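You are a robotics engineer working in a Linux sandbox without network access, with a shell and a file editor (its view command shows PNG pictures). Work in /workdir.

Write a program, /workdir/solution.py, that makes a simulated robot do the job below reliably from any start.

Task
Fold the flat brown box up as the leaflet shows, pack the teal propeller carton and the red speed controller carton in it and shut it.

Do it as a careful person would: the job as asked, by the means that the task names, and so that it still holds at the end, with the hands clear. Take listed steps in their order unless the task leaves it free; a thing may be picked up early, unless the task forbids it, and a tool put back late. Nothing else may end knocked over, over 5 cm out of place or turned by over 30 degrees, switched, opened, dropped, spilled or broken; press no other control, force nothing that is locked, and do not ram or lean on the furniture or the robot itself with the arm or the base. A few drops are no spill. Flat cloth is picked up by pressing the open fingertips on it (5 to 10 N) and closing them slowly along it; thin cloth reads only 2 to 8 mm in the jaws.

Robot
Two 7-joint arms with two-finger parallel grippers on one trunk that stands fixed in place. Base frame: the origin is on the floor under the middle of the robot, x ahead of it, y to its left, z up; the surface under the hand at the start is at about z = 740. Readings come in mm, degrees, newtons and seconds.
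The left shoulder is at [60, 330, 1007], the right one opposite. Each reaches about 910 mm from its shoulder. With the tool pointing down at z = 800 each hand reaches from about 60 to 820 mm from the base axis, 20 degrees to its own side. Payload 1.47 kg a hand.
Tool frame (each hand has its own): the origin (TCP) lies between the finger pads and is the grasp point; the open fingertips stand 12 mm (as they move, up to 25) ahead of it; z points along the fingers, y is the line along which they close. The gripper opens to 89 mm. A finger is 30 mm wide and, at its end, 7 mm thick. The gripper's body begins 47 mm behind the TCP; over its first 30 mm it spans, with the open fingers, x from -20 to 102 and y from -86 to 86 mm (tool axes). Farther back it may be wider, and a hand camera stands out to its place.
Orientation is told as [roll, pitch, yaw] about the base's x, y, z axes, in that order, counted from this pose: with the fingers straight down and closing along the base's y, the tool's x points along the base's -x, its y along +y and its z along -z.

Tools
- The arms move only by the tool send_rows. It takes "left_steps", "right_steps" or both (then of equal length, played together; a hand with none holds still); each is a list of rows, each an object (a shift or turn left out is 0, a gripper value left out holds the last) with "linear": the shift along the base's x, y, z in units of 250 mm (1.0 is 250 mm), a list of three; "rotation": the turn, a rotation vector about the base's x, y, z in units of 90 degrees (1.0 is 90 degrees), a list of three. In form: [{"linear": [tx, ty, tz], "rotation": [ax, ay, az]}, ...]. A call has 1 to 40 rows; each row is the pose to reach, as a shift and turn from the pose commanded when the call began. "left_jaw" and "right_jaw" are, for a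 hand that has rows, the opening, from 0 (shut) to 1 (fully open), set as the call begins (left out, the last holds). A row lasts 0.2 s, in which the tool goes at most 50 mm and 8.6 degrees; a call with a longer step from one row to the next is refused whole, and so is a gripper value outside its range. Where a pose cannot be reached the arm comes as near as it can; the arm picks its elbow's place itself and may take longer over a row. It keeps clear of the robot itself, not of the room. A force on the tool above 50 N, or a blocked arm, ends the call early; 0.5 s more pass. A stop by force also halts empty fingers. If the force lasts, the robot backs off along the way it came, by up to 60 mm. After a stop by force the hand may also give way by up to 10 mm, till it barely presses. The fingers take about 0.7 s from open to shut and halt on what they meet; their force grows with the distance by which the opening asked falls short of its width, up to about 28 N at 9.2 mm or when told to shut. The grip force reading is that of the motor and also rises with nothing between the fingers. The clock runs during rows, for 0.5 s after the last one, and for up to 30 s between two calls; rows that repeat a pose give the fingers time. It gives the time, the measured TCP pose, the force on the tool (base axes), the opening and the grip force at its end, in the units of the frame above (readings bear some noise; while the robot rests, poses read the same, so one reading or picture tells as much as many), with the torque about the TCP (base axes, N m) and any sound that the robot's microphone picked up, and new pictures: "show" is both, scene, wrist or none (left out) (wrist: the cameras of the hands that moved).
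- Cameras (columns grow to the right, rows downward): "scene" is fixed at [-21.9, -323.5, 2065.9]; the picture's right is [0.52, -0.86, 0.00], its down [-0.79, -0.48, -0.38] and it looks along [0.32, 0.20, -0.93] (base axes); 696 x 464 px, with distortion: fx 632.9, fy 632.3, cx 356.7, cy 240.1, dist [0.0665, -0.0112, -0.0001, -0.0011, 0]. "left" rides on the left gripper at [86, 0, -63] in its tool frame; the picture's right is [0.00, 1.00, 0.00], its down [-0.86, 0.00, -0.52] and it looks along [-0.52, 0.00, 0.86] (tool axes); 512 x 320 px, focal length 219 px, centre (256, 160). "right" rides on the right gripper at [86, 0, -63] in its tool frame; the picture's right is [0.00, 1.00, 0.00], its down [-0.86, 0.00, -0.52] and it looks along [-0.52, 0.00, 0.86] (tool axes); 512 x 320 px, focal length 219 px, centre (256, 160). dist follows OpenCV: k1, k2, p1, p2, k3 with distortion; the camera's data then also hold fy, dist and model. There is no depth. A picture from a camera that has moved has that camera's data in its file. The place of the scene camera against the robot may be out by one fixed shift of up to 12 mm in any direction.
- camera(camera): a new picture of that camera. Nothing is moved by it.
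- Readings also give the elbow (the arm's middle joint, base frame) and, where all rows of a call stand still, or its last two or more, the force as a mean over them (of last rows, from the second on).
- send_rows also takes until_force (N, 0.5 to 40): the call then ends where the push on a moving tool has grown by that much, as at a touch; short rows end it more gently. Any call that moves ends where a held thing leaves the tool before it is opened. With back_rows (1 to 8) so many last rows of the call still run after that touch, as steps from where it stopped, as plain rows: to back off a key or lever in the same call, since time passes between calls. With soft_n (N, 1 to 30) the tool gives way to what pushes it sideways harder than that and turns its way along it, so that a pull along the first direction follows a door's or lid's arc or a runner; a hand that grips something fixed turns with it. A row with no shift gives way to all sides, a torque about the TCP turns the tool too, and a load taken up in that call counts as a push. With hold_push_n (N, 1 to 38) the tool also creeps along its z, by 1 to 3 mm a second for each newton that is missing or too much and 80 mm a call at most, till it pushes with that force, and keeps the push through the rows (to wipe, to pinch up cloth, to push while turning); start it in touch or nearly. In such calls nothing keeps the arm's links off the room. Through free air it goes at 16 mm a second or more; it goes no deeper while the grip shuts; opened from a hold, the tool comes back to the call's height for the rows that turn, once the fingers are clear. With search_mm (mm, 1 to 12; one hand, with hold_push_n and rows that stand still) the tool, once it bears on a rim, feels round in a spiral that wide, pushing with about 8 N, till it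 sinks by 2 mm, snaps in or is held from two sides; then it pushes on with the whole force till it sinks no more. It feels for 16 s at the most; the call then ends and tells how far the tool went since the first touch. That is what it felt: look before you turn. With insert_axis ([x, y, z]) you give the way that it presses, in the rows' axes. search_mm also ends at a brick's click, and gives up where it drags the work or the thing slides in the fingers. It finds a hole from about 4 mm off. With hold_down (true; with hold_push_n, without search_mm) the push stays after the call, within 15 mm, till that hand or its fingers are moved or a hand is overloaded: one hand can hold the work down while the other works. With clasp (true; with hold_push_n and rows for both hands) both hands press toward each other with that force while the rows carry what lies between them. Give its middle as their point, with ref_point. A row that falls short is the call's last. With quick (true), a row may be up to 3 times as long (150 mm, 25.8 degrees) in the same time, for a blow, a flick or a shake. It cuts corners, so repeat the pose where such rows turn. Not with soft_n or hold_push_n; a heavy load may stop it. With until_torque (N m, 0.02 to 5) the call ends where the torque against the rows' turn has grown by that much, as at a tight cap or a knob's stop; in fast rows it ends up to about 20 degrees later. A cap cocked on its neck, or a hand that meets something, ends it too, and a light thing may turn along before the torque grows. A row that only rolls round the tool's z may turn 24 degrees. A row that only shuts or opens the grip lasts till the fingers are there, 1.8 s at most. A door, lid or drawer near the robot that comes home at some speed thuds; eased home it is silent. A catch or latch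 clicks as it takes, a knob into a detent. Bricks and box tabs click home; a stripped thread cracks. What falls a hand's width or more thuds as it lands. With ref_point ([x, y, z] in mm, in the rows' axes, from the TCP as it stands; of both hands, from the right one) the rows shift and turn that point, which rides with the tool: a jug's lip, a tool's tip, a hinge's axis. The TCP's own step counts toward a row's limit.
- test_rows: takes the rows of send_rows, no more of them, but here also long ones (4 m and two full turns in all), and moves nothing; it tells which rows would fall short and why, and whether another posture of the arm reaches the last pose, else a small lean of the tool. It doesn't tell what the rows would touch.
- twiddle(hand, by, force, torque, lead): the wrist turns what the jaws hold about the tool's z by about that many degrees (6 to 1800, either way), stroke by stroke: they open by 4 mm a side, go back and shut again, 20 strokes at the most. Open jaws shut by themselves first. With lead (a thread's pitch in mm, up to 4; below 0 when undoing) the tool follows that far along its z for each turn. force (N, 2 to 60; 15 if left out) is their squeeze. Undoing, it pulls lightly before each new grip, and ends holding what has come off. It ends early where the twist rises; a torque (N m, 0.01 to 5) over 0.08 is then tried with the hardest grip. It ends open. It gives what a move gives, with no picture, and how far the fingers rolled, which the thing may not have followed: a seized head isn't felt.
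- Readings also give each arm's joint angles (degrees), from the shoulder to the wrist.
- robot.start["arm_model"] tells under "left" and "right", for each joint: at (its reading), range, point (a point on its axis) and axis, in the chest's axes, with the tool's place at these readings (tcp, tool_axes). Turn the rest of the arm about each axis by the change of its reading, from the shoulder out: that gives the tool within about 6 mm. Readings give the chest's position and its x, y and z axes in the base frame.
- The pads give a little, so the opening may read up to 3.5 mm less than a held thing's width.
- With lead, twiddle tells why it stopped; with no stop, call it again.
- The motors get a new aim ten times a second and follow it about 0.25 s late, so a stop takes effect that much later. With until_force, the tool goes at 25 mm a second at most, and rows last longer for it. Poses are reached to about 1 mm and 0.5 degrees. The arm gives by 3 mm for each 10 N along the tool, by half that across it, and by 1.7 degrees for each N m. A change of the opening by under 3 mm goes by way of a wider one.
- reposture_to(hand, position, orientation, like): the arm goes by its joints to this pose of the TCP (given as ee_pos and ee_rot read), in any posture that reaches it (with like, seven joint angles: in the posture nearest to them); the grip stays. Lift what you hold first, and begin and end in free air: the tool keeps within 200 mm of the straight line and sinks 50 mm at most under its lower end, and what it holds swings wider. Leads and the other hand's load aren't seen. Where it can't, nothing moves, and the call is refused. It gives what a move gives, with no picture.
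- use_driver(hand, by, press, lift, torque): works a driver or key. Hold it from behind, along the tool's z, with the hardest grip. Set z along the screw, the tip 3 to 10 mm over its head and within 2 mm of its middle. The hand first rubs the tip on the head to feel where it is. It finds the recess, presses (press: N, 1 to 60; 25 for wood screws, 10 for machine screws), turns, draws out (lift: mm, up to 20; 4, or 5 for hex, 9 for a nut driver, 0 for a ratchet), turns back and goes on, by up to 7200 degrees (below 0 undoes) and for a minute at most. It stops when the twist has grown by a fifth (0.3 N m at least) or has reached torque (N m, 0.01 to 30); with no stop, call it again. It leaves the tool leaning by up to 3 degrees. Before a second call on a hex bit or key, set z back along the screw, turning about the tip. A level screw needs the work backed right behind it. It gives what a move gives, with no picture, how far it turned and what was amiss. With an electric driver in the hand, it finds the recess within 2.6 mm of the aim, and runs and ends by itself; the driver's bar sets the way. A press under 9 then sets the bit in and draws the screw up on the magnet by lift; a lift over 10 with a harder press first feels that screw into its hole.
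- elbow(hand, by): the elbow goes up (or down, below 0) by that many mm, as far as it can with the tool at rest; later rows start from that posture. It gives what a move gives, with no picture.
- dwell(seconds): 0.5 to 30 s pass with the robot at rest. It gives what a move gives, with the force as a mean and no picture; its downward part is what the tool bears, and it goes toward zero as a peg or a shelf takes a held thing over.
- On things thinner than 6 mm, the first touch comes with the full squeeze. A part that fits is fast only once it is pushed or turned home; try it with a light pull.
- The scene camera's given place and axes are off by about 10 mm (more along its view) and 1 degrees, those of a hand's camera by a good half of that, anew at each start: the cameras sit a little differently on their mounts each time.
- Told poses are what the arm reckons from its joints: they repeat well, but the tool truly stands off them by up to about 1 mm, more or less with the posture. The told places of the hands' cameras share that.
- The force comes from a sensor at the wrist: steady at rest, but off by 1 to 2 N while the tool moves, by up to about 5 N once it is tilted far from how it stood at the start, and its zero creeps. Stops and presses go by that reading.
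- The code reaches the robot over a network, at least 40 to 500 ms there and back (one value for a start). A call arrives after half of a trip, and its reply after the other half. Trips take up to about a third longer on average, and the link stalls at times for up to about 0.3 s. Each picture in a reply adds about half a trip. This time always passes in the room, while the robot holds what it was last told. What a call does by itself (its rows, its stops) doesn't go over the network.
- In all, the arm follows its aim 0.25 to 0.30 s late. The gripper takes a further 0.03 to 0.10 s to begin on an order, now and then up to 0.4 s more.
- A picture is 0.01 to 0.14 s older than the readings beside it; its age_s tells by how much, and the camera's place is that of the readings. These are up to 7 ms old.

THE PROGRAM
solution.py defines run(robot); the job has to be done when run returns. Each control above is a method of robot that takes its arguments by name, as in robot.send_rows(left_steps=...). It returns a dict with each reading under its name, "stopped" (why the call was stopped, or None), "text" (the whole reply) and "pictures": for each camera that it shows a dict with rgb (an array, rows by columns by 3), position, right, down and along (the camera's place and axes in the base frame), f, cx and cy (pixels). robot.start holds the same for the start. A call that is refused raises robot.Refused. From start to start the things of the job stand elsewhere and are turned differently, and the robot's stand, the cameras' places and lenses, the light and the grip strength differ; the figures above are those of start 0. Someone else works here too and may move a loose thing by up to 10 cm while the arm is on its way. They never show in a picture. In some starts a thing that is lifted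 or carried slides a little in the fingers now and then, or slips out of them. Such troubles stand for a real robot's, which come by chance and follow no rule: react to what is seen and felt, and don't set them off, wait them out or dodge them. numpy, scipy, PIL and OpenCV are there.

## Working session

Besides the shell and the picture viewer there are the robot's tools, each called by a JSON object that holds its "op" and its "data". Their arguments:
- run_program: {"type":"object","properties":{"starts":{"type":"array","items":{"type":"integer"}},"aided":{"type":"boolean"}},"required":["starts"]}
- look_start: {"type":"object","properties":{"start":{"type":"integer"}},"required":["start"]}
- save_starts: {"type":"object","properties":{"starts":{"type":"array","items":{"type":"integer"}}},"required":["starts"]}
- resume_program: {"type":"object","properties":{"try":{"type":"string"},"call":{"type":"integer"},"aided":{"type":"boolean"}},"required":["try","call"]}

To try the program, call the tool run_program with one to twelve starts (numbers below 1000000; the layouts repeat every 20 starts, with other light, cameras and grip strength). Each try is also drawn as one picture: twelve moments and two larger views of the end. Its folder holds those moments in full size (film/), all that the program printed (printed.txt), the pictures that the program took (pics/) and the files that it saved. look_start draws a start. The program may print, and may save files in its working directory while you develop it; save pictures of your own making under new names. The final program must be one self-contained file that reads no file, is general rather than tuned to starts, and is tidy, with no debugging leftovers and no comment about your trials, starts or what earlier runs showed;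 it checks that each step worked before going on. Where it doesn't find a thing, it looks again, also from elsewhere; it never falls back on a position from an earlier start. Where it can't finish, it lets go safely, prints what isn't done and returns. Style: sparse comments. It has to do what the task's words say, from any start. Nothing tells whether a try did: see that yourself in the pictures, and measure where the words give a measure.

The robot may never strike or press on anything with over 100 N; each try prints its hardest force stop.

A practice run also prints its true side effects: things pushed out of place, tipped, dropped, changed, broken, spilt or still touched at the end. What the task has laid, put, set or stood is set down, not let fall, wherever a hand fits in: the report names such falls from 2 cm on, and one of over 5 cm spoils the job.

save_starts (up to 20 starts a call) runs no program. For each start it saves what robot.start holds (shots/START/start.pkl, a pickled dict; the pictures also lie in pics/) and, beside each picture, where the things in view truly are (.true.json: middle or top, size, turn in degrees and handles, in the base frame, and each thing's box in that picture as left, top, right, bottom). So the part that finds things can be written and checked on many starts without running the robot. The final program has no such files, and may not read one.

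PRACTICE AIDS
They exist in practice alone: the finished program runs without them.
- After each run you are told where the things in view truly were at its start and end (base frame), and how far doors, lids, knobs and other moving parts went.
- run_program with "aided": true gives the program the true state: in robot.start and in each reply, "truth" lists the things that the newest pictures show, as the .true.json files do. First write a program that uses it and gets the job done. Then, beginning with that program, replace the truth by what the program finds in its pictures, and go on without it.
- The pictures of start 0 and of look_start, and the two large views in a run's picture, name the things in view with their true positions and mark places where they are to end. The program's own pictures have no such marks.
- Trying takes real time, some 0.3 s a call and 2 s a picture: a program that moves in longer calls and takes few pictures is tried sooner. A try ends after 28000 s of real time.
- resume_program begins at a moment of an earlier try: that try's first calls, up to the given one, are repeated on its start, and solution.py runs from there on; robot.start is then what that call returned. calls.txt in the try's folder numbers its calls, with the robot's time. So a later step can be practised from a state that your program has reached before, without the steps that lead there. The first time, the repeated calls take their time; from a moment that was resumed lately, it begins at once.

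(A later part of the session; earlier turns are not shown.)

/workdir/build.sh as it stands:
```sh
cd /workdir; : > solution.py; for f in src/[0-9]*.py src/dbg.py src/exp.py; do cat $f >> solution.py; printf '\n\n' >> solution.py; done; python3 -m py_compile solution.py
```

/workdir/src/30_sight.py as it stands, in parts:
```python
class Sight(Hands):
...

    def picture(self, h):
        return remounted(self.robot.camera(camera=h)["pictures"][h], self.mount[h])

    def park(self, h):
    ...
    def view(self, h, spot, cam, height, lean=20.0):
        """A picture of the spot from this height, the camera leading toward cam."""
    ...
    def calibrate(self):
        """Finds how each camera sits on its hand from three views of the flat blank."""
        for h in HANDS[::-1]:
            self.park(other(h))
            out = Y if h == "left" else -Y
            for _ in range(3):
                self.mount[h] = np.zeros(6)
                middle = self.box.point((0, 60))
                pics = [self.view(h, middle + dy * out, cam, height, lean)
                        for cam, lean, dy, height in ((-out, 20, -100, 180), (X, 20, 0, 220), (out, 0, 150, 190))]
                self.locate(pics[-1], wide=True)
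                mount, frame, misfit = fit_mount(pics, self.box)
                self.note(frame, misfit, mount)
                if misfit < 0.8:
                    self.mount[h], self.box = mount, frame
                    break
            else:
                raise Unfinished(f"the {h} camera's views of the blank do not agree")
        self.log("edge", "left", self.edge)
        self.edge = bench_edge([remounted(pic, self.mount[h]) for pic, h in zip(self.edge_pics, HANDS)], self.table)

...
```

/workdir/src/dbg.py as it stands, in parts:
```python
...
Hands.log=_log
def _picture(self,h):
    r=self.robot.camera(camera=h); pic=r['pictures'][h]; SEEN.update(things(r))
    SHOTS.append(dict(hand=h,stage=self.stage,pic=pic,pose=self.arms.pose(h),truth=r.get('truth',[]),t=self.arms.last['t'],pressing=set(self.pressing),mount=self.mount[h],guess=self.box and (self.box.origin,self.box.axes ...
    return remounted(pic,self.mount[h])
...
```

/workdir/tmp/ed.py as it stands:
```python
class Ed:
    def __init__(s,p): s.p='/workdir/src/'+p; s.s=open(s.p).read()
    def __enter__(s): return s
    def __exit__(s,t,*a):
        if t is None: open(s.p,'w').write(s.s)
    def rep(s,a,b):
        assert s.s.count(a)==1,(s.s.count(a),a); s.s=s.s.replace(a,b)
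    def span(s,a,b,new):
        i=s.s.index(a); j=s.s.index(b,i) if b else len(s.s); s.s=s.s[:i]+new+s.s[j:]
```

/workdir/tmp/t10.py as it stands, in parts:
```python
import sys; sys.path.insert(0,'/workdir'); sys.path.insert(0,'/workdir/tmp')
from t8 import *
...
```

```bash
cd /workdir && sed -n 1,300p src/40_job.py
```

```text
PRELOADS = (14, 15, 17, 20)


class Job(Sight):
    def __init__(self, robot):
        super().__init__(robot)
        self.held_at = None
        self.carrying = False

    # ---- making room ----

    def plan_place(self):
        """Where both hands can reach all of the blank: clear of the bench's edge, or well over it."""
        inside = np.arange(min(max(self.edge + 166, 405), 500), self.edge + 161, -5)
        for x, share in [*((x, 1) for x in inside), *((x, 0.75) for x in inside[-1:]), (self.edge + 92, 1)]:
            most, wish = np.interp(x, (420, 460, 500, 540), (235, 200, 160, 115)), self.box.origin[1]
            if self.end_of("left") == 1:
                v, low, high = Y, 50, min(most, 95)
            else:
                v, low, high = -Y, min(130, most), most
                wish = max([wish] + [c.corners()[:, 1].max() + LID_END + 52 for c in self.cartons.values()
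                                     if abs(c.frame.origin[0] - x) < 170])
            for y in sorted([np.clip(wish, low, high), *np.linspace(low, high, 6)], key=lambda y: abs(y - wish)):
                place = Frame((x, y, self.table), v)
                outline = place.point(OUTLINE)
                if all(gap(outline, points) > share * room for points, room in self.clutter):
                    return place
        return place

    def make_room(self, place, room):
        """Moves the cartons that lie within room mm of the blank's way to its place."""
        taken = np.vstack([f.point(OUTLINE) for f in (self.box, place)])
        for name in sorted(CARTONS, key=lambda n: self.cartons[n].frame.origin[1]):
            for tries in range(5):
                carton = self.cartons[name]
                if gap(carton.corners(), taken) > room:
                    break
                carton = self.find_carton(name)
                rest = [c.corners() for n, c in self.cartons.items() if n != name]
                here = carton.frame.origin
                spots = [vec(x, y, here[2]) for x in np.arange(max(self.edge + 90, 390), 660, 15)
                         for y in np.arange(-340, -100, 15)]
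                for spot in sorted(spots, key=lambda s: np.linalg.norm(s - here) + 4 * max(0, -270 - s[1])):
                    there = carton.corners() + spot - here
                    if (gap(there, taken) > 58 and all(gap(there, c) > 40 for c in rest)
                            and all(gap(there, points) > 2 * wide for points, wide in self.clutter)):
                        break
                else:
                    raise Unfinished("there is no room for the box")
                clear = all(gap(np.vstack([there, carton.corners()]), c) > 25 for c in rest)
                if self.pick(name, tries):
                    lift = (14 if clear else 36) * Z
                    self.move("right", [self.shifted("right", lift), self.shifted("right", lift + spot - here)], mm=25)
                    self.set_down(lift[2])
                    self.find_carton(name, spot)
            else:
                raise Unfinished(f"the {name} carton could not be moved out of the way")

    def shove(self, start, way, path, jaw):
        """Pushes the blank by its edge at start, first toward way, through the frames in path."""
        start, way = vec(*start), vec(*way)
        middle = self.box.point(start)
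        h = "left" if middle[1] + path[-1].point(start)[1] > 0 else "right"
        self.park(other(h))
        cam = way if self.box.way(way) @ (3, 1 if h == "left" else -1, 0) > 0 else -way
        lean = 0.0
        if way[0] and (way[0] < 0 or middle[0] < 290):
            lean = 18.0 if way[0] < 0 else 25.0
        c, s = along(lean)
        at = lambda f, back, z: self.tip((*(start - way * (15 * c + back)), z + 15 * s), cam, lean * way, jaw, frame=f)
        self.fly(h, at(self.box, 14, 8), jaw)
        z = self.feel(h, lambda z: at(self.box, 14, z), 0)
        z = 0.8 if z is None else z + 1
        self.log("bench", h, z)
        if z < 3:
            self.move(h, [at(self.box, 14, z)] + [at(f, 0, z) for f in [self.box] + path], mm=12, hold=1)
            self.move(h, at(path[-1], 6, z + 2), mm=10)
            self.box = path[-1]
        self.log("shoved", h)
        self.move(h, self.shifted(h, 70 * Z))

    def square_up(self, place):
        """Pushes the blank to its place, one end after the other while it is askew."""
        ends = ((-90.0, SIDE + WALL), (212.0, WING + WING_DEPTH))
        others = (((-155.0, 83.0), (0.0, SIDE + WALL)), ((288.0, 74.0), (100.0, SIDE + WALL)))

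        def elbow_room(spot):
            return min(250, np.linalg.norm((box.point((80 - spot[1], spot[0])) - SHOULDERS["left"])[:2]))

        for _ in range(12):
            box = self.box
            need = [place.origin[0] - box.point((0, v))[0] for v, _ in ends]
            dx, dy = (place.origin - box.origin)[:2]
            self.log("square", "left", dx, dy, box.skew())
            if abs(box.skew()) > 3.5:
                k = int(np.argmax(np.abs(need)))
                if need[k] > 0 > need[1 - k] + 10:
                    k = 1 - k
                (v, half), pivot = ends[k], box.point((0, ends[1 - k][0]))
                arm = box.point((0, v)) - pivot
                sweep = math.asin(np.clip((arm[0] + need[k]) / np.linalg.norm(arm), -0.7, 0.7)) - math.asin(unit(arm)[0])
                turns = [turn(Z, -math.degrees(sweep) * np.sign(arm[1]) * s) for s in (0.33, 0.67, 1)]
                path = [Frame(pivot + T @ (box.origin - pivot), T @ box.axes[:, 1]) for T in turns]
                if need[k] > 0:
                    v, half = max((ends[k], *others[k]), key=elbow_room)
                self.shove((-np.sign(need[k]) * half, v), (np.sign(need[k]), 0), path, 0)
            elif abs(dx) > 9 or self.on_brink():
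                self.shove((-np.sign(dx) * (SIDE + WALL), 60), (np.sign(dx), 0), [Frame(box.origin + dx * X, place.axes[:, 1])], 80)
            elif abs(dy) > 15:
                way = np.sign(box.axes[1, 1] * dy)
                self.shove((0, FRONT_END - 3 if way > 0 else LID_END), (0, way), [place], 80)
            else:
                return
            self.find_box("left", 60, 260)
        raise Unfinished("the blank could not be pushed to where both hands reach it")

    def on_brink(self):
        """Tells whether the near flaps end so close to the bench's edge that a finger would catch on it."""
        return 105 < self.box.origin[0] - self.edge < 157

    def at_place(self, place, slack):
        near = np.all(np.abs(place.origin - self.box.origin)[:2] < vec(9, 15) + slack)
        return near and abs(self.box.skew()) < 3.5 + slack / 4 and not self.on_brink()

    def arrange(self):
        """Brings the blank to where it can be folded, with nothing in the way, and holds it there."""
        for rounds in range(4):
            place = self.plan_place()
            self.log("place", "right", place.origin)
            self.make_room(place, 42)
            if rounds or not self.at_place(place, 0):
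                self.find_box("left", 60, 260)
            self.square_up(place)
            if not rounds:
                self.calibrate()
                if self.on_brink():
                    continue
            self.make_room(self.box, 28)
            self.hold("right", -16 * self.end_of("left"))
            if self.at_place(place, 14):
                return
            self.let_go("right")
        raise Unfinished("the blank does not stay in its place")

    # ---- holding ----

    def hold(self, h, spot):
        """One hand presses the box down at a place v on the card, or on the front wall; the other one looks."""
        e, eye, self.held_at = self.end_of(h), h if self.stage == "front up" else other(h), spot
        if spot == "wall":
            v, z, cam, lean, push, start = -79, RIM, (0, -1), (0, -25), 28, 11
        else:
            v, z, cam, lean, push, start = spot, CARD, (1, 0), (0, 30 * e), 32, 70 if spot > LID else 11
        for _ in range(4):
            self.track(eye)
            finger = self.box.point((0, v))
            if self.press(h, lambda z: self.tip((0, v, z), cam, lean), z, push, start):
                if eye == h:
                    return
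                stage = self.stage
                if v > LID and stage == "open":
                    self.stage = "lid"
                self.track(eye)
                if np.linalg.norm(self.box.point((0, v)) - finger) < 9:
                    return
                self.stage = stage
            self.stand_by(h)
        raise Unfinished("the box could not be held down")

    def keep_hold(self, h):
        if not self.holds(h):
            self.stand_by(h)
            self.hold(h, self.held_at)

    def check(self, h):
        """Renews the other hand's hold if it was lost, and looks where the box is."""
        self.keep_hold(other(h))
        self.track(h)

    # ---- folding ----

    def pry(self, h, hinge, out, length, cam, angle, preload=14.0):
        """Lifts a flat flap by pressing a pad on its edge, far enough to leave it standing off the bench."""
        hinge, out, jaw = vec(*hinge), vec(*out), 40.0
        at = lambda r, z: self.tip((*(hinge + out * r), z), cam, 7 * out, jaw, out)
        self.keep_hold(other(h))
        self.fly(h, at(length + 8, 7), jaw)
        free = self.felt(h)
        z = self.feel(h, lambda z: at(length + 8, z), 0)
        z = self.feel(h, lambda z: at(length + 8, z), 0, 4) if z is None else z
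        z = -1.2 if z is None else max(z + 0.2, -1.2)
        self.log("bench", h, z)
        r, push, down = length + 2, 0.0, 0.0
        for _ in range(8):
            r -= np.clip((preload - push) * 0.7, 0, 8)
            self.move(h, at(r, z - 0.3), mm=4, hold=1)
            push, down = (self.felt(h) - free)[:2] @ out, (self.felt(h) - free)[2]
            z += 0.2 * max(0, down - 2.5)
            if not self.holds(other(h)):
                self.move(h, [at(r + 15, z + 2), at(length + 10, 40)], mm=12)
                return False
            if push > preload - 2 and down < 5 or r < length - 26:
                break
        self.log("preload", h, r - length, push, _)

        def arc(deg):
            (c, s), crease = along(deg), 4.0 * min(1, deg / 10)
            return at(r + (length - 0.6 * push) * (c - 1) - 0.6 * crease * s - more * c,
                      z + length * s - 0.3 * (push * s - crease * c) - 0.5 * more * s)

        more = 0.0
        for a, b, mm in ((0, 6, 2), (6, 15, 2), (15, 30, 3), (30, angle, 4)):
            if self.move(h, [arc(t) for t in np.linspace(a, b, 4)[1:]], mm=mm, hold=int(b < angle)):
                self.move(h, at(length + 10, 40), mm=12)
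                return False
            felt = self.felt(h) - free
            radial = vec(felt[:2] @ out, felt[2]) @ along(b)
            self.log("arc", h, b, radial)
            more += np.clip(0.55 * (preload - radial), -3, 3)
        self.move(h, [arc(angle * 0.7), at(length + 8, length * along(angle * 0.45)[1])], mm=8)
        return radial > 5

    def sweep(self, h, hinge, out, length, cam, to):
        """Carries the edge of a raised flap on a pad, then pushes it over; gives the force it meets at the end."""
        hinge, out, jaw = vec(*hinge), vec(*out), 40.0
        at = lambda r, z: self.tip((*(hinge + out * r), z), cam, 7 * out, jaw, out)
        arm = length - 9

        def on(deg):
            c, s = along(deg)
            if deg <= 90:
                return at(length * c + 1.5 * s - np.interp(deg, (30, 90), (7, 3)), max(4, length * s - 10.5))
            return at(arm * c + 1.5 * s - 2, 1.5 + arm * s - 1.5 * c)

        self.fly(h, at(length + 8, 5), jaw, over=90)
        free = self.felt(h)
        degs = list(np.arange(22, to, 12)) + [to]
        if self.move(h, [on(d) for d in degs], mm=9, hold=1):
            self.move(h, at(length + 8, length + 30), mm=14)
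            return 0.0
        for _ in range(5):
            high = self.above(h, on(to))
            if high < 0.7 or np.linalg.norm(self.felt(h) - free) > 17:
                break
            self.move(h, self.shifted(h, self.box.way((*(-out * high * 0.4), -min(high * 1.3, 5)))), mm=3, hold=1)
        borne = np.linalg.norm(self.felt(h) - free)
        self.log("swept", h, borne)
        self.move(h, [on(d) for d in degs[::-1] if d >= 90] + [on(70), at(length * 0.8, length + 30)], mm=14)
        self.log("back", h)
        return borne

    def fold(self, h, what, pry_at, sweep_at, out, length, cam, to, least):
        """Folds a flat flap far past upright, so that it springs back to about where it belongs."""
        for preload in PRELOADS:
            if not self.pry(h, pry_at, out, length, cam, 52, preload) and not self.holds(other(h)):
                continue
            self.check(h)
            if self.sweep(h, sweep_at, out, length, cam, to) > least:
                return
        raise Unfinished(f"{what} could not be folded up")

    def sides(self):
        e = self.end_of("left")
        for s in (1, -1):
            self.fold("left", "a side", (s * SIDE, 10 * e), (s * SIDE, 30 * e), (s, 0), WALL, (0, e), 163, 5)
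            self.stage = "one side" if s > 0 else "sides"

    def ear(self, h, s):
        """Pushes an ear inward and pinches it against its side wall."""
        e = self.end_of(h)
        at = lambda du, dv, z=16, jaw=0: self.tip((s * (SIDE + du), e * (EAR + dv), z), (0, e), jaw=jaw)
        self.fly(h, at(47, 14), 0)
        self.move(h, [at(32, 28), at(0, 36), at(-12, 34)], mm=10)
        self.log("ear1", h)
        self.move(h, at(-10, 26, jaw=60), jaw=60, hold=2)
        self.move(h, [at(-10, -5, jaw=60), at(-3, -32, jaw=60)], mm=8)
        self.move(h, at(-1.5, -32, jaw=10), jaw=0, hold=5)
        pinched = self.arms.width(h)
        self.move(h, at(-3, -32, jaw=18), jaw=18, hold=1)
        self.move(h, at(-3, -32, 80, jaw=18), mm=15)
        self.log("ear", h, pinched)
        return pinched > 5.5

    def ears(self):
        for h in HANDS:
            if h == "right":
                self.hold("left", 40 if self.end_of("left") == 1 else -16)
            for s in (1, -1):
                for _ in range(3):
                    self.check(h)
                    if self.ear(h, s):
                        break
                else:
                    raise Unfinished("an ear could not be folded in")
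        self.stage = "ears"

    def front(self):
        h = self.hand_at(-1)
        if other(h) not in self.pressing:
            self.hold(other(h), 40)
```

```bash
cd /workdir && sed -n 300,570p src/40_job.py
```

```text
            self.hold(other(h), 40)
        for preload in PRELOADS:
            self.check(h)
            if self.pry(h, (0, ROLL), (0, -1), 49, (1, 0), 65, preload):
                break
        else:
            raise Unfinished("the front wall could not be lifted")
        self.check(h)
        self.lift_front(h)
        way = ((-165, 60), (-140, 60), (-115, 70), (-95, 78), (-75, 80), (-58, 79), (-46, 74), (-39, 66), (-43, 57))
        for _ in range(4):
            if self.roll(h, way):
                return
            self.stage = "front up"
            self.stand_by(h)
            self.hold(other(h), 40)
            way = ((-165, 55), (-135, 55), (-110, 62), (-85, 63), (-65, 60), (-50, 56))  # the inner wall now stays bent
        raise Unfinished("the inner wall's tabs did not click into the base")

    def lift_front(self, h):
        """Carries the inner wall's edge up on a pad till the front wall stands against the ears."""
        at = lambda v, z: self.tip((0, v, z), (1, 0), (0, -10), 40, (0, -1))
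        self.fly(h, at(-185, 8), 40)
        way = ((-168, 8), (-160, 20), (-150, 35), (-135, 52), (-115, 68), (-95, 78), (-76, 82), (-60, 80))
        self.move(h, [at(*p) for p in way], mm=6, hold=1)
        self.log("carried", h)
        self.move(h, [at(-100, 85), at(-150, 80), at(-160, 110)], mm=15)
        self.log("rest", h)

    def roll(self, h, way):
        """Rolls the inner wall over the ears along the way and wedges it down; tells whether its tabs clicked."""
        at = lambda v, z: self.tip((0, v, z), (1, 0))
        self.fly(h, at(*way[0]), 0, over=125)
        free = self.felt(h)
        self.arms.heard = []
        self.move(h, [at(*p) for p in way[1:-2]], mm=8)
        for v, z in (*way[-2:], (-46, 49), (-45, 42), (-43, 34), (-46, 24), (-54, 18)):
            self.move(h, at(v, z), mm=5, hold=1)
            self.log("roll", h, v, z)
            if 30 < z < 56 and (self.felt(h) - free)[2] > 13 or not self.holds(other(h)):
                break
        else:
            for _ in range(20):
                _, out, down = self.felt(h) - free
                if self.arms.heard.count("click") > 1 or down > 38 or not self.holds(other(h)):
                    break
                lack = 13 + 0.3 * down - out
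                v -= np.clip(lack * 0.9, -2, 8)
                z -= 0 if lack > 4 else 3 if down < 20 else 2
                if self.move(h, at(v, z), mm=4, hold=1):
                    break
                self.log("wedge", h, v, z)
        self.move(h, [at(v + 4, z + 8), at(-36, max(z + 12, 40)), at(-40, 120)], mm=10)
        self.log("rolled", h, self.arms.heard)
        clicks = self.arms.heard.count("click")
        if clicks:
            self.stage = "tray"
        if clicks == 1:
            self.check(h)
            self.fly(h, at(-74, RIM + 20), 0, over=125)
            self.move(h, at(-74, RIM - 10), mm=3, hold=1, until_force=30)
            self.move(h, at(-74, 120), mm=20)
            self.log("topped", h, self.arms.heard)
        return clicks > 0

    def swing(self, h):
        """Grips the lid's flap and swings it up and down about the back wall's foot, taut so that the lid stays straight."""
        def at(t, taut, out=0.0):
            flap = np.interp(t, (10, 50), (65, 90))
            p = vec(BACK, CARD / 2) + (FLAP - BACK + taut) * along(t) + (15 + out) * along(flap)
            return self.tip((0, *p), (1, 0), (0, 90 - flap))

        self.fly(h, at(0, 0), 80, over=100)
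        self.move(h, at(0, 0), jaw=0, hold=4)
        self.log("flap", h, self.arms.width(h))
        done = self.arms.width(h) > 1.2
        if done:
            arc = [at(0, 0)] + [at(t, 4) for t in range(10, 91, 10)]
            done = not self.move(h, arc[1:], mm=16, hold=1) and self.arms.width(h) > 1.2
            self.log("swing", h)
            top = self.arms.cmd[h][0][2] - 1
            self.move(h, [pose for pose in arc[:0:-1] if pose[0][2] < top] + arc[:1], mm=16, hold=1)
            self.log("swing", h)
        self.move(h, self.arms.cmd[h], jaw=50, hold=2)
        self.move(h, [at(0, 0, 20), at(20, 15, 50)], mm=20)
        self.log("left", h)
        return done

    def back(self):
        """Raises the back wall with the lid, then lays the lid down again for its wings and flap."""
        h = self.hand_at(1)
        self.hold(other(h), 30)
        for preload in PRELOADS:
            self.pry(h, (0, FLAP), (0, 1), LID_END - FLAP, (1, 0), 55, preload)
            self.check(h)
            if self.swing(h):
                self.stage = "open"
                return
        raise Unfinished("the back wall could not be raised")

    def lid(self):
        h = self.hand_at(1)
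        self.hold(other(h), 158)
        for s in (1, -1):
            self.fold(h, "a lid wing", (s * WING, 198), (s * WING, 215), (s, 0), WING_DEPTH, (0, 1), 172, 1.5)
            self.stage = "one wing" if s > 0 else "wings"
        self.check(h)
        if self.sweep(h, (0, FLAP), (0, 1), LID_END - FLAP, (1, 0), 133) < 1.5:
            self.fold(h, "the lid's flap", (0, FLAP), (0, FLAP), (0, 1), LID_END - FLAP, (1, 0), 133, 1.5)
        self.stand_by(h)
        self.stand_by(other(h))
        self.stage = "open"

    # ---- packing ----

    def pick(self, name, tries):
        """Grips a carton with the right hand, after a last look from just above it; tells whether it is held."""
        h = "right"
        for _ in range(3):
            carton = self.cartons[name]
            f, (_, width, height) = carton.frame, carton.size
            cam = min((f.way((0, s)) for s in (1, -1)), key=lambda c: abs(split(h, attitude(c))[0] + 180))
            if any(room > 50 and gap((f.origin + 102 * cam)[None], points) < 10 for points, room in self.clutter):
                cam = -cam
            at = lambda z: self.tip((0, 0, z), (0, f.axes[:, 1] @ cam), jaw=width, frame=f)
            self.fly(h, at(height + 25), min(89, width + 34), over=140)
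            seen = self.see_carton(self.picture(h), name, 0.7)
            now = self.cartons[name]
            still = now.size == carton.size and carton.shift_to(now) < 20 and abs(now.frame.axes[:, 1] @ cam) > 0.9
            if still:
                break
        if not still or not (seen or tries):
            self.move(h, self.shifted(h, 65 * Z))
            return False
        f = now.frame
        self.move(h, at(height + 12), mm=12)
        self.move(h, at(3), mm=5, hold=1, until_force=10)
        if self.above(h, at(0)) < height - 9:
            self.move(h, self.shifted(h, max(0, self.felt(h)[2] / 4) * Z), jaw=0, hold=3)
            self.log("gripped", h, self.arms.width(h))
            self.carrying = abs(self.arms.width(h) - width + 1.5) < 5
            if self.carrying:
                return True
            self.move(h, self.arms.cmd[h], jaw=min(89, width + 34), hold=2)
        self.move(h, at(height + 90))
        return False

    def set_down(self, height, early=25.0):
        """Lowers the held carton, about this high over its place, till it stands; keeps it if it stands too early."""
        h, width = "right", self.arms.width("right")
        goal = self.shifted(h, -height * Z)
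        if width > 12:
            for force in (4.5, 9):
                self.move(h, (goal[0] - 4 * Z, goal[1]), mm=4, hold=1, until_force=force)
                self.log("down", h, width, self.above(h, goal))
                if not 3 < self.above(h, goal) <= early:
                    break
            if self.above(h, goal) > early:
                self.move(h, (goal[0] + height * Z, goal[1]), mm=20)
                return
            self.move(h, self.shifted(h, 1.5 * Z), jaw=width + 12, hold=2)
        self.carrying = False
        self.move(h, self.shifted(h, 85 * Z), mm=25)

    def pack(self):
        h = "right"
        self.park("left")
        places = {"teal": ((32, 8), (0, -1)), "red": ((-35, 0), (1, 0))}
        for name, (spot, cam) in places.items():
            placed = False
            for tries in range(6):
                if self.packed(self.find_box(h, 0, 190), name):
                    break
                if placed and any(self.packed(self.view(h, self.box.origin + d, X, 190), name) for d in (70 * Y, -70 * Y)):
                    break
                carton = self.find_carton(name)
                if not self.pick(name, tries):
                    continue
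                grasp = self.arms.cmd[h]
                at = lambda z: self.tip((*spot, CARD + 3 + z), cam, jaw=carton.size[1])
                self.travel(h, self.route(h, at(RIM + 14), 125), mm=30)
                self.log("carried", h, self.arms.width(h))
                self.set_down(RIM + 14)
                placed = not self.carrying
                if self.carrying:
                    self.travel(h, self.route(h, (grasp[0] + 30 * Z, grasp[1]), 125), mm=30)
                    self.set_down(30, early=99)
            else:
                raise Unfinished(f"the {name} carton is not in the box")

    # ---- shutting ----

    def tuck_lid(self):
        """One hand brings the lid over from behind, the other one guides its flap in behind the front wall."""
        back, front = self.hand_at(1), self.hand_at(-1)
        self.hold(front, "wall")

        def behind(t, d=108.0, clear=0.0):
            if t <= 90:
                p = on_lid(t)
                return self.tip((0, p[0] + 16.5 + clear, max(p[1] - 35, 12)), (0, 1))
            return self.tip((0, *(on_lid(t, d) + 1.5 * along(t - 90) + (15, 0))), (0, 1))

        def tuck(v, z):
            return self.tip((0, *(vec(v, z) - 15 * along(25))), (0, -1), (0, -25))

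        self.fly(back, behind(5, clear=22), 0, over=190)
        self.move(back, [behind(t) for t in range(10, 101, 5)], mm=15)
        self.log("upright", back)
        self.move(back, [behind(*p) for p in ((115, 90), (125, 75), (135, 60), (144, 52))], mm=7, hold=1)
        self.log("over", back)
        self.let_go(front, self.box.way((0, -45, 26)))
        self.arms.go(**{back: [behind(152, 47), behind(160, 44)], front: tuck(-110, 82)}, mm=4, hold=1)
        self.log("low", back)
        self.move(front, [tuck(-88, 82), tuck(-61, 78)], mm=5, hold=1)
        self.log("tucked", front)
        self.arms.go(**{back: behind(174, 44), front: tuck(-61, 65)}, mm=2.5, hold=1)
        self.log("entered", back)
        self.move(front, [tuck(-95, 72), tuck(-95, 108), self.tip((0, -62, 100), (0, -1), (0, -20))], mm=15)
        self.move(front, self.tip((0, -62, RIM + 12), (0, -1), (0, -20)), mm=6)
        self.log("pressed", front)
        self.move(back, [self.shifted(back, self.box.way(d)) for d in ((0, 0, 15), (0, 120, 70))], mm=20)

    def press_home(self):
        """Presses the lid's front edge down; tells whether it goes as low as the rims."""
        h = self.hand_at(-1)
        at = lambda z: self.tip((0, -64, z), (0, -1), (0, -3))
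        if np.linalg.norm(self.arms.cmd[h][0] - at(RIM)[0]) > 40:
            self.fly(h, at(RIM + 40), 0, over=150)
        self.move(h, at(RIM + 8), mm=4, deg=5)
        stopped = self.move(h, at(RIM - 5), mm=2, until_force=8)
        proud = self.above(h, at(RIM))
        self.log("home", h, proud)
        self.move(h, at(RIM + 60), mm=12)
        self.log("free", h)
        return stopped and proud < 4.5

    def shut(self):
        for _ in range(3):
            self.stage = "packed"
            self.tuck_lid()
            self.stage = "shut"
            if any(self.press_home() and self.looks_shut() for _ in range(2)):
                return
        raise Unfinished("the lid does not lie flush")

    def give_up(self):
        """Sets down what is carried, lets go of the box and lifts the hands clear."""
        if self.carrying:
            self.set_down(self.arms.cmd["right"][0][2] - self.table - 26, early=999)
        for h in HANDS:
            self.let_go(h)
            self.move(h, self.arms.cmd[h], jaw=max(self.jaw[h], 18), hold=1)
            self.move(h, self.shifted(h, max(0, self.table + 200 - self.arms.cmd[h][0][2]) * Z), mm=20)


def run(robot):
    job = Job(robot)
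    steps = [("find the things", job.survey), ("make room", job.arrange), ("raise the sides", job.sides),
             ("turn the ears in", job.ears), ("raise and lock the front wall", job.front), ("raise the back wall", job.back),
             ("fold the lid's wings and flap", job.lid), ("pack the cartons", job.pack), ("shut the lid", job.shut)]
    for k, (_, step) in enumerate(steps):
        try:
            step()
        except Exception as trouble:
            print(f"Stopped: {trouble}. Not done: {', '.join(name for name, _ in steps[k:])}.")
            with contextlib.suppress(robot.Refused):
                job.give_up()
            return
    print("The box is folded, packed and shut.")
```

```bash
cd /workdir && cat src/05_shape.py src/10_eyes.py src/12_marks.py tmp/t8.py
```

```text
class Unfinished(Exception):
    pass


# The blank in its own frame (mm): u across, v toward the lid, the origin in the middle of the base.
CARD = 3.0
SIDE, EAR, WALL = 86.5, 73.3, 49.5
FRONT, ROLL, FRONT_END = -76.5, -129.0, -178.0
BACK, LID, FLAP, LID_END = 76.4, 125.5, 268.5, 308.5
WING, WING_DEPTH = 82.0, 41.0
RIM = 52.0
HALF = [(82, -178), (82, -131), (136, -130), (136, 130), (84, 131), (110, 142), (123, 175), (123, 250),
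        (82, 268), (65, 308.5)]
OUTLINE = np.array(HALF + [(-u, v) for u, v in HALF[::-1]], float)
CARTONS = {"teal": (90.0, 40.0, 20.0), "red": (58.0, 50.0, 20.0)}


def along(deg):
    return vec(math.cos(math.radians(deg)), math.sin(math.radians(deg)))


def on_lid(total, d=FLAP - LID):
    """Where the point d along the lid is (v, z) when the lid has been pushed round by total degrees."""
    wall = np.interp(total, (0, 30, 100, 180), (0, 25, 88, 90))
    return vec(BACK, CARD / 2) + (LID - BACK) * along(wall) + d * along(total)


class Frame:
    """A frame on the bench; for the box, u points away from the robot and v toward the lid."""

    def __init__(self, origin, v):
        self.origin = np.array(origin, float)
        v = unit([v[0], v[1], 0])
        u = np.cross(v, Z)
        self.axes = np.column_stack([u if u[0] > 0 else -u, v, Z])

    def point(self, p):
        p = np.asarray(p, float)
        return self.origin + p @ self.axes[:, :p.shape[-1]].T

    def way(self, d):
        return self.axes[:, :len(d)] @ np.asarray(d, float)

    def local(self, p):
        return (np.asarray(p, float) - self.origin) @ self.axes

    def skew(self):
        return math.degrees(math.atan2(self.axes[1, 0], self.axes[0, 0]))


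def gap(a, b):
    """The distance between the convex hulls of two sets of points on the bench; below 0 if they overlap."""
    hull = cv2.convexHull((a[:, None, :2] - b[None, :, :2]).reshape(-1, 2).astype(np.float32))
    return -cv2.pointPolygonTest(hull, (0.0, 0.0), True)


class Carton:
    """A carton lying with its length along frame's v; size is length, width, height."""

    def __init__(self, frame, size):
        self.frame, self.size = frame, size

    def corners(self):
        return self.frame.point(np.array([(-1, -1), (1, -1), (1, 1), (-1, 1)]) * (self.size[1] / 2, self.size[0] / 2))

    def shift_to(self, carton):
        return np.linalg.norm(self.corners()[:, None] - carton.corners()[None], axis=2).min(axis=1).max()
def project(pic, points):
    d = np.asarray(points, float) - pic["position"]
    seen = d @ np.column_stack([pic["right"], pic["down"], pic["along"]])
    return seen[..., :2] / np.maximum(seen[..., 2:], 1e-3) * pic["f"] + (pic["cx"], pic["cy"])


def on_level(pic, pixels, z):
    offsets = (np.asarray(pixels) - (pic["cx"], pic["cy"])) / pic["f"]
    rays = offsets @ np.array([pic["right"], pic["down"]]) + pic["along"]
    return pic["position"] + rays * ((z - pic["position"][2]) / rays[..., 2])[..., None]


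def sample(pic, image, points):
    """The image's values where the picture shows these points; NaN outside of it."""
    return cv2.remap(image, np.float32(project(pic, points)), None, cv2.INTER_LINEAR, borderValue=(np.nan,) * 4)


def mesh(xs, ys, z):
    return np.stack(np.broadcast_arrays(xs[:, None], ys[None, :], z), -1)


def remounted(pic, mount):
    """The picture with its camera shifted (mm) and turned (degrees) in its own axes."""
    axes = np.column_stack([pic["right"], pic["down"], pic["along"]])
    right, down, ahead = (axes @ Rot.from_rotvec(mount[3:], degrees=True).as_matrix()).T
    return dict(pic, position=pic["position"] + axes @ mount[:3], right=right, down=down, along=ahead)


def colours(pic):
    """Redness, yellowness and brightness, logarithmic and counted from those of the wood and card."""
    r, g, b = np.log(cv2.GaussianBlur(np.float32(pic["rgb"]), (0, 0), 0.8) + 3).transpose(2, 0, 1)
    planes = np.array([r - g, g - b, (r + g) / 2])
    warm = planes[1] > np.percentile(planes[1], 60) - 0.2
    wood = warm & (planes[0] < 0.6) & (planes[2] > np.percentile(planes[2], 45))
    return planes - np.median(planes[:, wood if wood.any() else warm], axis=1)[:, None, None]


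def bench_edge(pics, table):
    """The x at which the bench begins: the last sharp rise in brightness, after the robot's stand and the floor."""
    xs, cuts = np.arange(150.0, 500), []
    for pic, ys in zip(pics, (np.arange(60.0, 320, 3), np.arange(-290.0, -30, 3))):
        cuts.append(np.nan_to_num(sample(pic, np.log(np.float32(pic["rgb"][..., 1]) + 20), mesh(xs, ys, table))))
    profile = np.percentile(np.hstack(cuts), 30, axis=1)
    rise = profile[16:] - profile[:-16]
    last = np.flatnonzero(rise >= min(0.45, rise.max()))[-1]
    near = np.arange(max(last - 10, 0), last + 14)
    return float(np.average(xs[near] + 0.5, weights=np.diff(profile)[near].clip(0) ** 2 + 1e-9))


def clutter(pics, edge, table):
    """The big things at the back of the bench, such as the white leaflet: their outlines and the room they need."""
    points = mesh(np.arange(edge + 220, edge + 520, 5), np.arange(-320.0, 640, 5), table)
    white, bright = np.zeros((2, *points.shape[:2]), np.uint8)
    for pic in pics:
        red, yellow, light = (sample(pic, plane, points) for plane in colours(pic))
        white |= (yellow < -0.2) & (np.abs(red) < 0.3) & (light > -0.4)
        bright |= (red > 0.35) & (yellow > 0.1) & (light > -0.6)
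    found = []
    for mask, room in ((white, 58), (bright, 25)):
        _, labels, stats, _ = cv2.connectedComponentsWithStats(cv2.morphologyEx(mask, cv2.MORPH_OPEN, np.ones((2, 2))))
        found += [(cv2.convexHull(np.float32(points[labels == k, :2]))[:, 0], room)
                  for k in range(1, len(stats)) if stats[k, cv2.CC_STAT_WIDTH] > 28]
    return found


def paint(pic, name):
    """Masks of a carton's colour, of what may be glare or print on it, and of the wood."""
    red, yellow, light = colours(pic)
    if name == "teal":
        own = red < -0.42
    else:
        own = (red > 0.12) & (yellow < -0.15) | (red > 0.7) & (yellow < 0.1)
    pale = (yellow < -0.15) & (light > -0.5) & (np.abs(red + 0.15) < 0.3)
    return own & (light > -2.0), pale, (yellow > -0.13) & (np.abs(red) < 0.4)


def blobs(pic, name, level):
    """The patches of a carton's colour, the biggest first: middle and mask."""
    mask = cv2.morphologyEx(np.uint8(paint(pic, name)[0]), cv2.MORPH_OPEN, np.ones((2, 2)))
    _, labels, stats, middles = cv2.connectedComponentsWithStats(cv2.morphologyEx(mask, cv2.MORPH_CLOSE, np.ones((3, 3))))
    found = []
    for k in range(1, len(stats)):
        middle = on_level(pic, middles[k], level + 15)
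        depth = (middle - pic["position"]) @ pic["along"]
        area = stats[k, cv2.CC_STAT_AREA] * (depth / pic["f"]) ** 2
        if depth > 0 and 250 < area < 12000:
            found.append((area, middle, labels == k))
    return [f[1:] for f in sorted(found, key=lambda f: -f[0])]


def fit_carton(pic, name, level, middle, patch):
    """The carton whose outline best covers the patch, and how well it does so (1 at best)."""
    own, pale, wood = paint(pic, name)
    gain = np.float32(np.where(own, 1.0, np.where(pale, 0.8, -1.0 * wood)))
    cube = np.array([(a, b, c) for a in (-0.5, 0.5) for b in (-0.5, 0.5) for c in (0, 1)])

    def placed(q, size):
        return Carton(Frame((middle[0] + q[0], middle[1] + q[1], level), along(q[2])), size)

    def cover(carton):
        length, width, height = carton.size
        hull = cv2.convexHull(np.int32(16 * project(pic, carton.frame.point(cube * (width, length, height)))))
        return cv2.fillConvexPoly(np.zeros(gain.shape, np.uint8), hull, 255, cv2.LINE_AA, 4)

    def loss(q, size):
        return -cv2.sumElems(cv2.multiply(gain, cover(placed(q, size)), dtype=cv2.CV_32F))[0]

    a, b, c = CARTONS[name]
    fits = []
    for size in ((a, b, c), (a, c, b), (b, c, a)):
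        starts = sorted(((0, 0, deg) for deg in range(0, 180, 15)), key=lambda q: loss(q, size))
        for q in starts[:2] + [(0, 0, starts[0][2] + 90)]:
            fit = minimize(loss, q, (size,), "Nelder-Mead",
                           options={"initial_simplex": np.vstack([q, q + 8 * np.eye(3)]), "xatol": 0.2, "fatol": 1e9})
            carton = placed(fit.x, size)
            inside = cover(carton) > 127
            match = min((own | pale)[inside].mean() + 0.1, inside[patch].mean()) if inside.any() else 0
            fits.append((fit.fun * (1.05 if size[2] == c else 1), carton, match))
        if min(fits, key=lambda f: f[0])[2] > 0.8:
            break
    return min(fits, key=lambda f: f[0])[1:]
PIECE = 32.0
# Kinds of mark: the channel, the half width of a dark band (0 for a step), the flanks, the usual contrast, a weight.
KINDS = {"crease": (0, 2, (5, 9), 0.026, 1.0), "double": (0, 5, (8, 12), 0.023, 0.8), "slot": (1, 1.5, (4, 7), 0.3, 0.8),
         "cut": (0, 0, (1, 7), 0.04, 0.4), "foot": (1, 0, (1, 4), 0.45, 0.7), "rim": (1, 0, (1, 4), 0.3, 0.5)}


def pieces(kind, axis, at, lo, hi, z=CARD, bright=1):
    """A line at u or v = at and its mirror image, as pieces: kind, axis across it, middle, bright side."""
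    if axis == 1 and lo == 0:
        spots = np.linspace(PIECE / 2 - hi, hi - PIECE / 2, round(2 * hi / PIECE))
        return [(kind, 1, vec(u, at, z), bright) for u in spots]
    spots = np.linspace(lo + PIECE / 2, hi - PIECE / 2, max(1, round((hi - lo) / PIECE)))
    if axis == 1:
        return [(kind, 1, vec(s * u, at, z), bright) for u in spots for s in (1, -1)]
    return [(kind, 0, vec(s * at, v, z), s * bright) for v in spots for s in (1, -1)]


def marks():
    """The lines that show at each stage of the folding."""
    front = pieces("double", 1, -128.5, 0, 80) + pieces("crease", 1, -77.3, 0, 26)
    inner = pieces("cut", 0, 83.8, -176, -138, 2) + pieces("slot", 1, -70.5, 31, 63)
    base = pieces("crease", 0, SIDE, -68, 68)
    sides = pieces("crease", 1, 73, 92, 134) + pieces("crease", 1, -73, 92, 134) + pieces("cut", 0, 136.6, -95, 95, 2)
    back, gap = pieces("crease", 1, 77, 0, 80), pieces("crease", 1, 77, 0, 26)
    lid = pieces("crease", 1, 126.6, 0, 80) + pieces("crease", 1, 269.4, 0, 70)
    wings = pieces("crease", 0, 81.6, 135, 262) + pieces("cut", 0, 124.8, 178, 248, 2)
    raised = pieces("foot", 0, 79.5, 140, 262, CARD, -1)
    feet, rims = pieces("foot", 0, 84.8, -62, 62, CARD, -1), pieces("rim", 0, 88, -66, 66, 51)
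    wall, top = pieces("foot", 1, -67.8, 0, 78), pieces("foot", 1, -71, 0, 80, 51, -1)
    opened = feet + rims + wall + top + pieces("crease", 1, 124.5, 0, 80, 13)

    def half(flat, upright):
        return [p for p in flat if p[2][0] < 0] + [p for p in upright if p[2][0] > 0]

    return {"flat": front + inner + base + sides + back + lid + wings,
            "one side": front + inner + half(base + sides, feet) + back + lid + wings,
            "sides": front + inner + feet + gap + lid + wings,
            "ears": front + feet + rims + gap + lid + wings,
            "front up": feet + rims + gap + lid + wings,
            "tray": feet + rims + wall + gap + lid + wings,
            "lid": lid + wings,
            "one wing": lid + half(wings, raised),
            "wings": lid + raised,
            "open": opened,
            "packed": opened,
            "shut": SLIT + pieces("slot", 0, 85.5, -64, 64, 51) + pieces("foot", 1, 80, 0, 80, 51, -1)}


SLIT = pieces("slot", 1, -71, 0, 80, 51)
MARKS = marks()


def channels(pic):
    """A tint in which the bench's grain cancels and creases show, and the brightness; NaN on the black hands."""
    logs = np.log(np.float32(pic["rgb"]) + 3)
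    light = (logs[..., 0] + logs[..., 1]) / 2
    image = np.dstack([light - 0.7 * logs[..., 2], light])
    warmth = cv2.blur(logs[..., 0] - logs[..., 2], (5, 5))
    black = (light < np.percentile(light, 80) - 1.3) & (warmth < np.median(warmth[light > np.median(light)]) + 0.1)
    image[cv2.dilate(cv2.morphologyEx(np.uint8(black), cv2.MORPH_OPEN, np.ones((7, 7))), np.ones((5, 5))) > 0] = np.nan
    return image


def contrast(image, kind, axis, step):
    """The contrast of a mark of this kind across the axis at each place, as a part of the usual one."""
    channel, half, (lo, hi), usual, _ = KINDS[kind]
    n = math.ceil(hi / step) + 1
    xs = np.arange(-n, n + 1) * step

    def mean(a, b):
        k = np.float32(np.clip(np.minimum(xs - a, b - xs) / step + 0.5, 0, 1))
        return cv2.filter2D(image[..., channel], -1, (k / k.sum()).reshape((-1, 1) if axis == 0 else (1, -1)))

    before, after = mean(-hi, -lo), mean(lo, hi)
    return (np.minimum(before, after) - mean(-half, half) if half else after - before) / usual


def clarity(contrasts):
    return np.clip(2 * contrasts - 0.5, 0, 1)


def search(pic, marks, guess, spread, turns):
    """The frame, within spread mm of the guess and turned by one of the turns, whose marks show best."""
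    image, step, best = channels(pic), 2.0, (-1e9, None)
    n = int(spread / step)
    middles = np.array([m[2] for m in marks])
    low, high = middles.min(0) - spread - 24, middles.max(0) + spread + 24
    us, vs = np.arange(low[0], high[0], step), np.arange(low[1], high[1], step)
    shifts = np.arange(-n, n + 1) * step
    for deg in turns:
        frame = Frame(guess.origin, turn(Z, deg) @ guess.axes[:, 1])
        seen, shown, score = {}, {}, np.zeros((2 * n + 1, 2 * n + 1), np.float32)
        for kind, axis, (u, v, z), bright in marks:
            z = z if z > 5 else CARD
            if z not in seen:
                seen[z] = sample(pic, image, frame.point(mesh(us, vs, z)))
            key = kind, axis, z, 1 if KINDS[kind][1] else bright
            if key not in shown:
                k = np.full(round(PIECE / step) - 1, 1 / (round(PIECE / step) - 1), np.float32)
                smooth = cv2.filter2D(seen[z], -1, k.reshape((1, -1) if axis == 0 else (-1, 1)))
                shown[key] = KINDS[kind][4] * clarity(key[3] * np.nan_to_num(contrast(smooth, kind, axis, step)))
            i, j = round((u - low[0]) / step), round((v - low[1]) / step)
            score += shown[key][i - n:i + n + 1, j - n:j + n + 1]
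        i, j = np.unravel_index(score.argmax(), score.shape)
        if score[i, j] > best[0]:
            best = score[i, j], Frame(frame.point((shifts[i], shifts[j])), frame.axes[:, 1])
    return best


def measure(pic, marks, frame, slack):
    """Where each mark shows within slack mm of its place: the mark, its offset, its weight."""
    image, found = channels(pic), []
    offsets = np.arange(-slack - 14.0, slack + 15)
    grid = mesh(offsets, np.linspace(-PIECE / 2, PIECE / 2, 25), 0.0)
    for mark in marks:
        kind, axis, middle, bright = mark
        strip = middle + (grid if axis == 0 else grid[..., [1, 0, 2]])
        profile = sample(pic, image, frame.point(strip)).mean(axis=1, keepdims=True)
        c = contrast(profile, kind, 0, 1.0)[14:-14, 0] * (1 if KINDS[kind][1] else bright)
        k = int(np.nan_to_num(c).argmax())
        if 0 < k < len(c) - 1 and c[k] > 0.3 and c[k - 1] + c[k + 1] < 2 * c[k]:
            peak = k - slack + (c[k + 1] - c[k - 1]) / (4 * c[k] - 2 * c[k - 1] - 2 * c[k + 1])
            found.append((mark, peak, KINDS[kind][4] * clarity(c[k])))
    return found


def refine(pic, marks, frame, slacks=(6, 4)):
    """Fits the frame to the marks; also gives the weight of those that agree, across u and across v."""
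    support = np.zeros(2)
    for slack in slacks:
        found = measure(pic, marks, frame, slack)
        if not found:
            return frame, np.zeros(2)
        A = np.array([(1, 0, -p[1] / 100) if axis == 0 else (0, 1, p[0] / 100) for (_, axis, p, _), _, _ in found])
        b, w = np.array([f[1:] for f in found]).T
        q = np.zeros(3)
        for _ in range(8):
            agree = w / (1 + ((A @ q - b) / (0.3 * slack)) ** 2)
            q = np.linalg.solve((A.T * agree) @ A + 0.05 * np.eye(3), (A.T * agree) @ b)
        frame = Frame(frame.point(q[:2]), frame.way((-q[2] / 100, 1)))
        support = agree @ A[:, :2]
    return frame, support


def fit_mount(pics, frame):
    """How a camera sits off its told place, from its pictures of the flat blank; also the frame and the misfit."""
    marks = [m for m in MARKS["flat"] if m[0] in ("crease", "double")]
    mount = np.zeros(6)
    frames = [refine(p, MARKS["flat"], search(p, MARKS["flat"], frame, 24, np.arange(-3, 3.1, 1.5))[1])[0] for p in pics]
    for slack in (8, 4, 4):
        views = []
        for pic, f in zip(pics, frames):
            seen = remounted(pic, mount)
            found = measure(seen, marks, f, slack)
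            axes, middles = np.array([np.eye(3)[m[1]] for m, _, _ in found]), np.array([m[2] for m, _, _ in found])
            if len(found) < 8:
                return mount, frame, 99.0
            offsets, weights = np.array([f[1:] for f in found]).T
            views.append((pic, project(seen, f.point(middles + axes * offsets[:, None])), axes, middles, weights))

        def moved(q):
            return Frame(frame.origin + (q[6], q[7], 0), turn(Z, q[8]) @ frame.axes[:, 1])

        def misses(q):
            level, f = frame.origin[2] + CARD, moved(q)
            return np.hstack([w * ((f.local(on_level(remounted(p, q[:6]), px, level)) - m) * a).sum(1)
                              for p, px, a, m, w in views] + [q[:3] / 12, q[3:6] / 1.2])

        fit = least_squares(misses, np.append(mount, (0, 0, 0)), loss="cauchy", f_scale=0.2 * slack)
        mount, frame = fit.x[:6], moved(fit.x)
        frames = [frame] * len(pics)
    return mount, frame, float(np.median(np.abs(fit.fun)))


def find_blank(pic, guess):
    """The flat blank near the guess and its score, allowing for a camera that sits off its told place."""
    frame = search(pic, MARKS["flat"], guess, 190, np.arange(-45, 46, 1.5))[1]
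    mount, frame, _ = fit_mount([pic], frame)
    return search(remounted(pic, mount), MARKS["flat"], frame, 8, [0])
import sys,glob,os; sys.path.insert(0,'/workdir')
from tools import shots
from solution import *
import solution as S
def cal_sets(d):
    sh=shots(d); out=[]
    for l in open(f'runs/{d}/log.txt'):
        if l.startswith('   see') and 'teal' not in l and 'red' not in l:
            nums=re.findall(r'\[([^\]]*)\]',l)
            if len(nums[1].split())==6:
                i=int(l.split()[1]); out.append((i,sh[i-2:i+1],sh[i+1] if i+1<len(sh) else None))
    return out
def errs(f,t,v): p=vec(0,v); return [*(t.local(f.point(p))[:2]-p),f.skew()-t.skew()]
if __name__=='__main__':
  for d in sys.argv[1:]:
    for i,shs,nxt in cal_sets(d):
        pics=[s['pic'] for s in shs]; t=tframe(shs[-1]); g=Frame(*shs[-1]['guess'])
        g=refine(pics[-1],MARKS['flat'],search(pics[-1],MARKS['flat'],g,16,np.arange(-4.5,5,1.5))[1])[0]
        m,f,mis=fit_mount(pics,g)
        print(d,i,shs[0]['hand'][0],f1(m),f'{mis:.2f}',f1(errs(f,t,60)))
        for k in range(3):
            p2=[remounted(p,m) for p in pics]
            fr=[refine(p,MARKS['flat'],search(p,MARKS['flat'],f,16,np.arange(-3,3.1,1.5))[1]) for p in p2]
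            if k==0: print('    per view',[f1(errs(a,t,60)) for a,_ in fr],[f1(b) for _,b in fr])
```

```bash
cd /workdir && cp -r src old/src_ctx8 && python3 - <<'E'
import sys; sys.path.insert(0,'/workdir/tmp')
from ed import Ed
with Ed('30_sight.py') as e:
    e.rep('''    def picture(self, h):
''','''    def picture(self, h):
        self.robot.dwell(seconds=0.5)  # the arm has to be still for the camera's told place to be that of the picture
''')
    e.rep('from three views of the flat blank','from four views of the flat blank')
    e.rep('''                pics = [self.view(h, middle + dy * out, cam, height, lean)
                        for cam, lean, dy, height in ((-out, 20, -100, 180), (X, 20, 0, 220), (out, 0, 150, 190))]
''','''                views = ((-out, 20, -100, 180), (X, 20, 0, 220), (X, 20, 170, 220), (out, 0, 150, 190))
                pics = [self.view(h, middle + dy * out, cam, height, lean) for cam, lean, dy, height in views]
''')
with Ed('dbg.py') as e:
    e.rep('''def _picture(self,h):
''','''def _picture(self,h):
    self.robot.dwell(seconds=0.5)
''')
E
sed -i 's/sh\[i-2:i+1\]/sh[i-3:i+1]/' tmp/t8.py; bash build.sh && echo ok; grep -n "dwell" solution.py
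```

```text
ok
707:        self.robot.dwell(seconds=0.5)  # the arm has to be still for the camera's told place to be that of the picture
1452:    self.robot.dwell(seconds=0.5)
```

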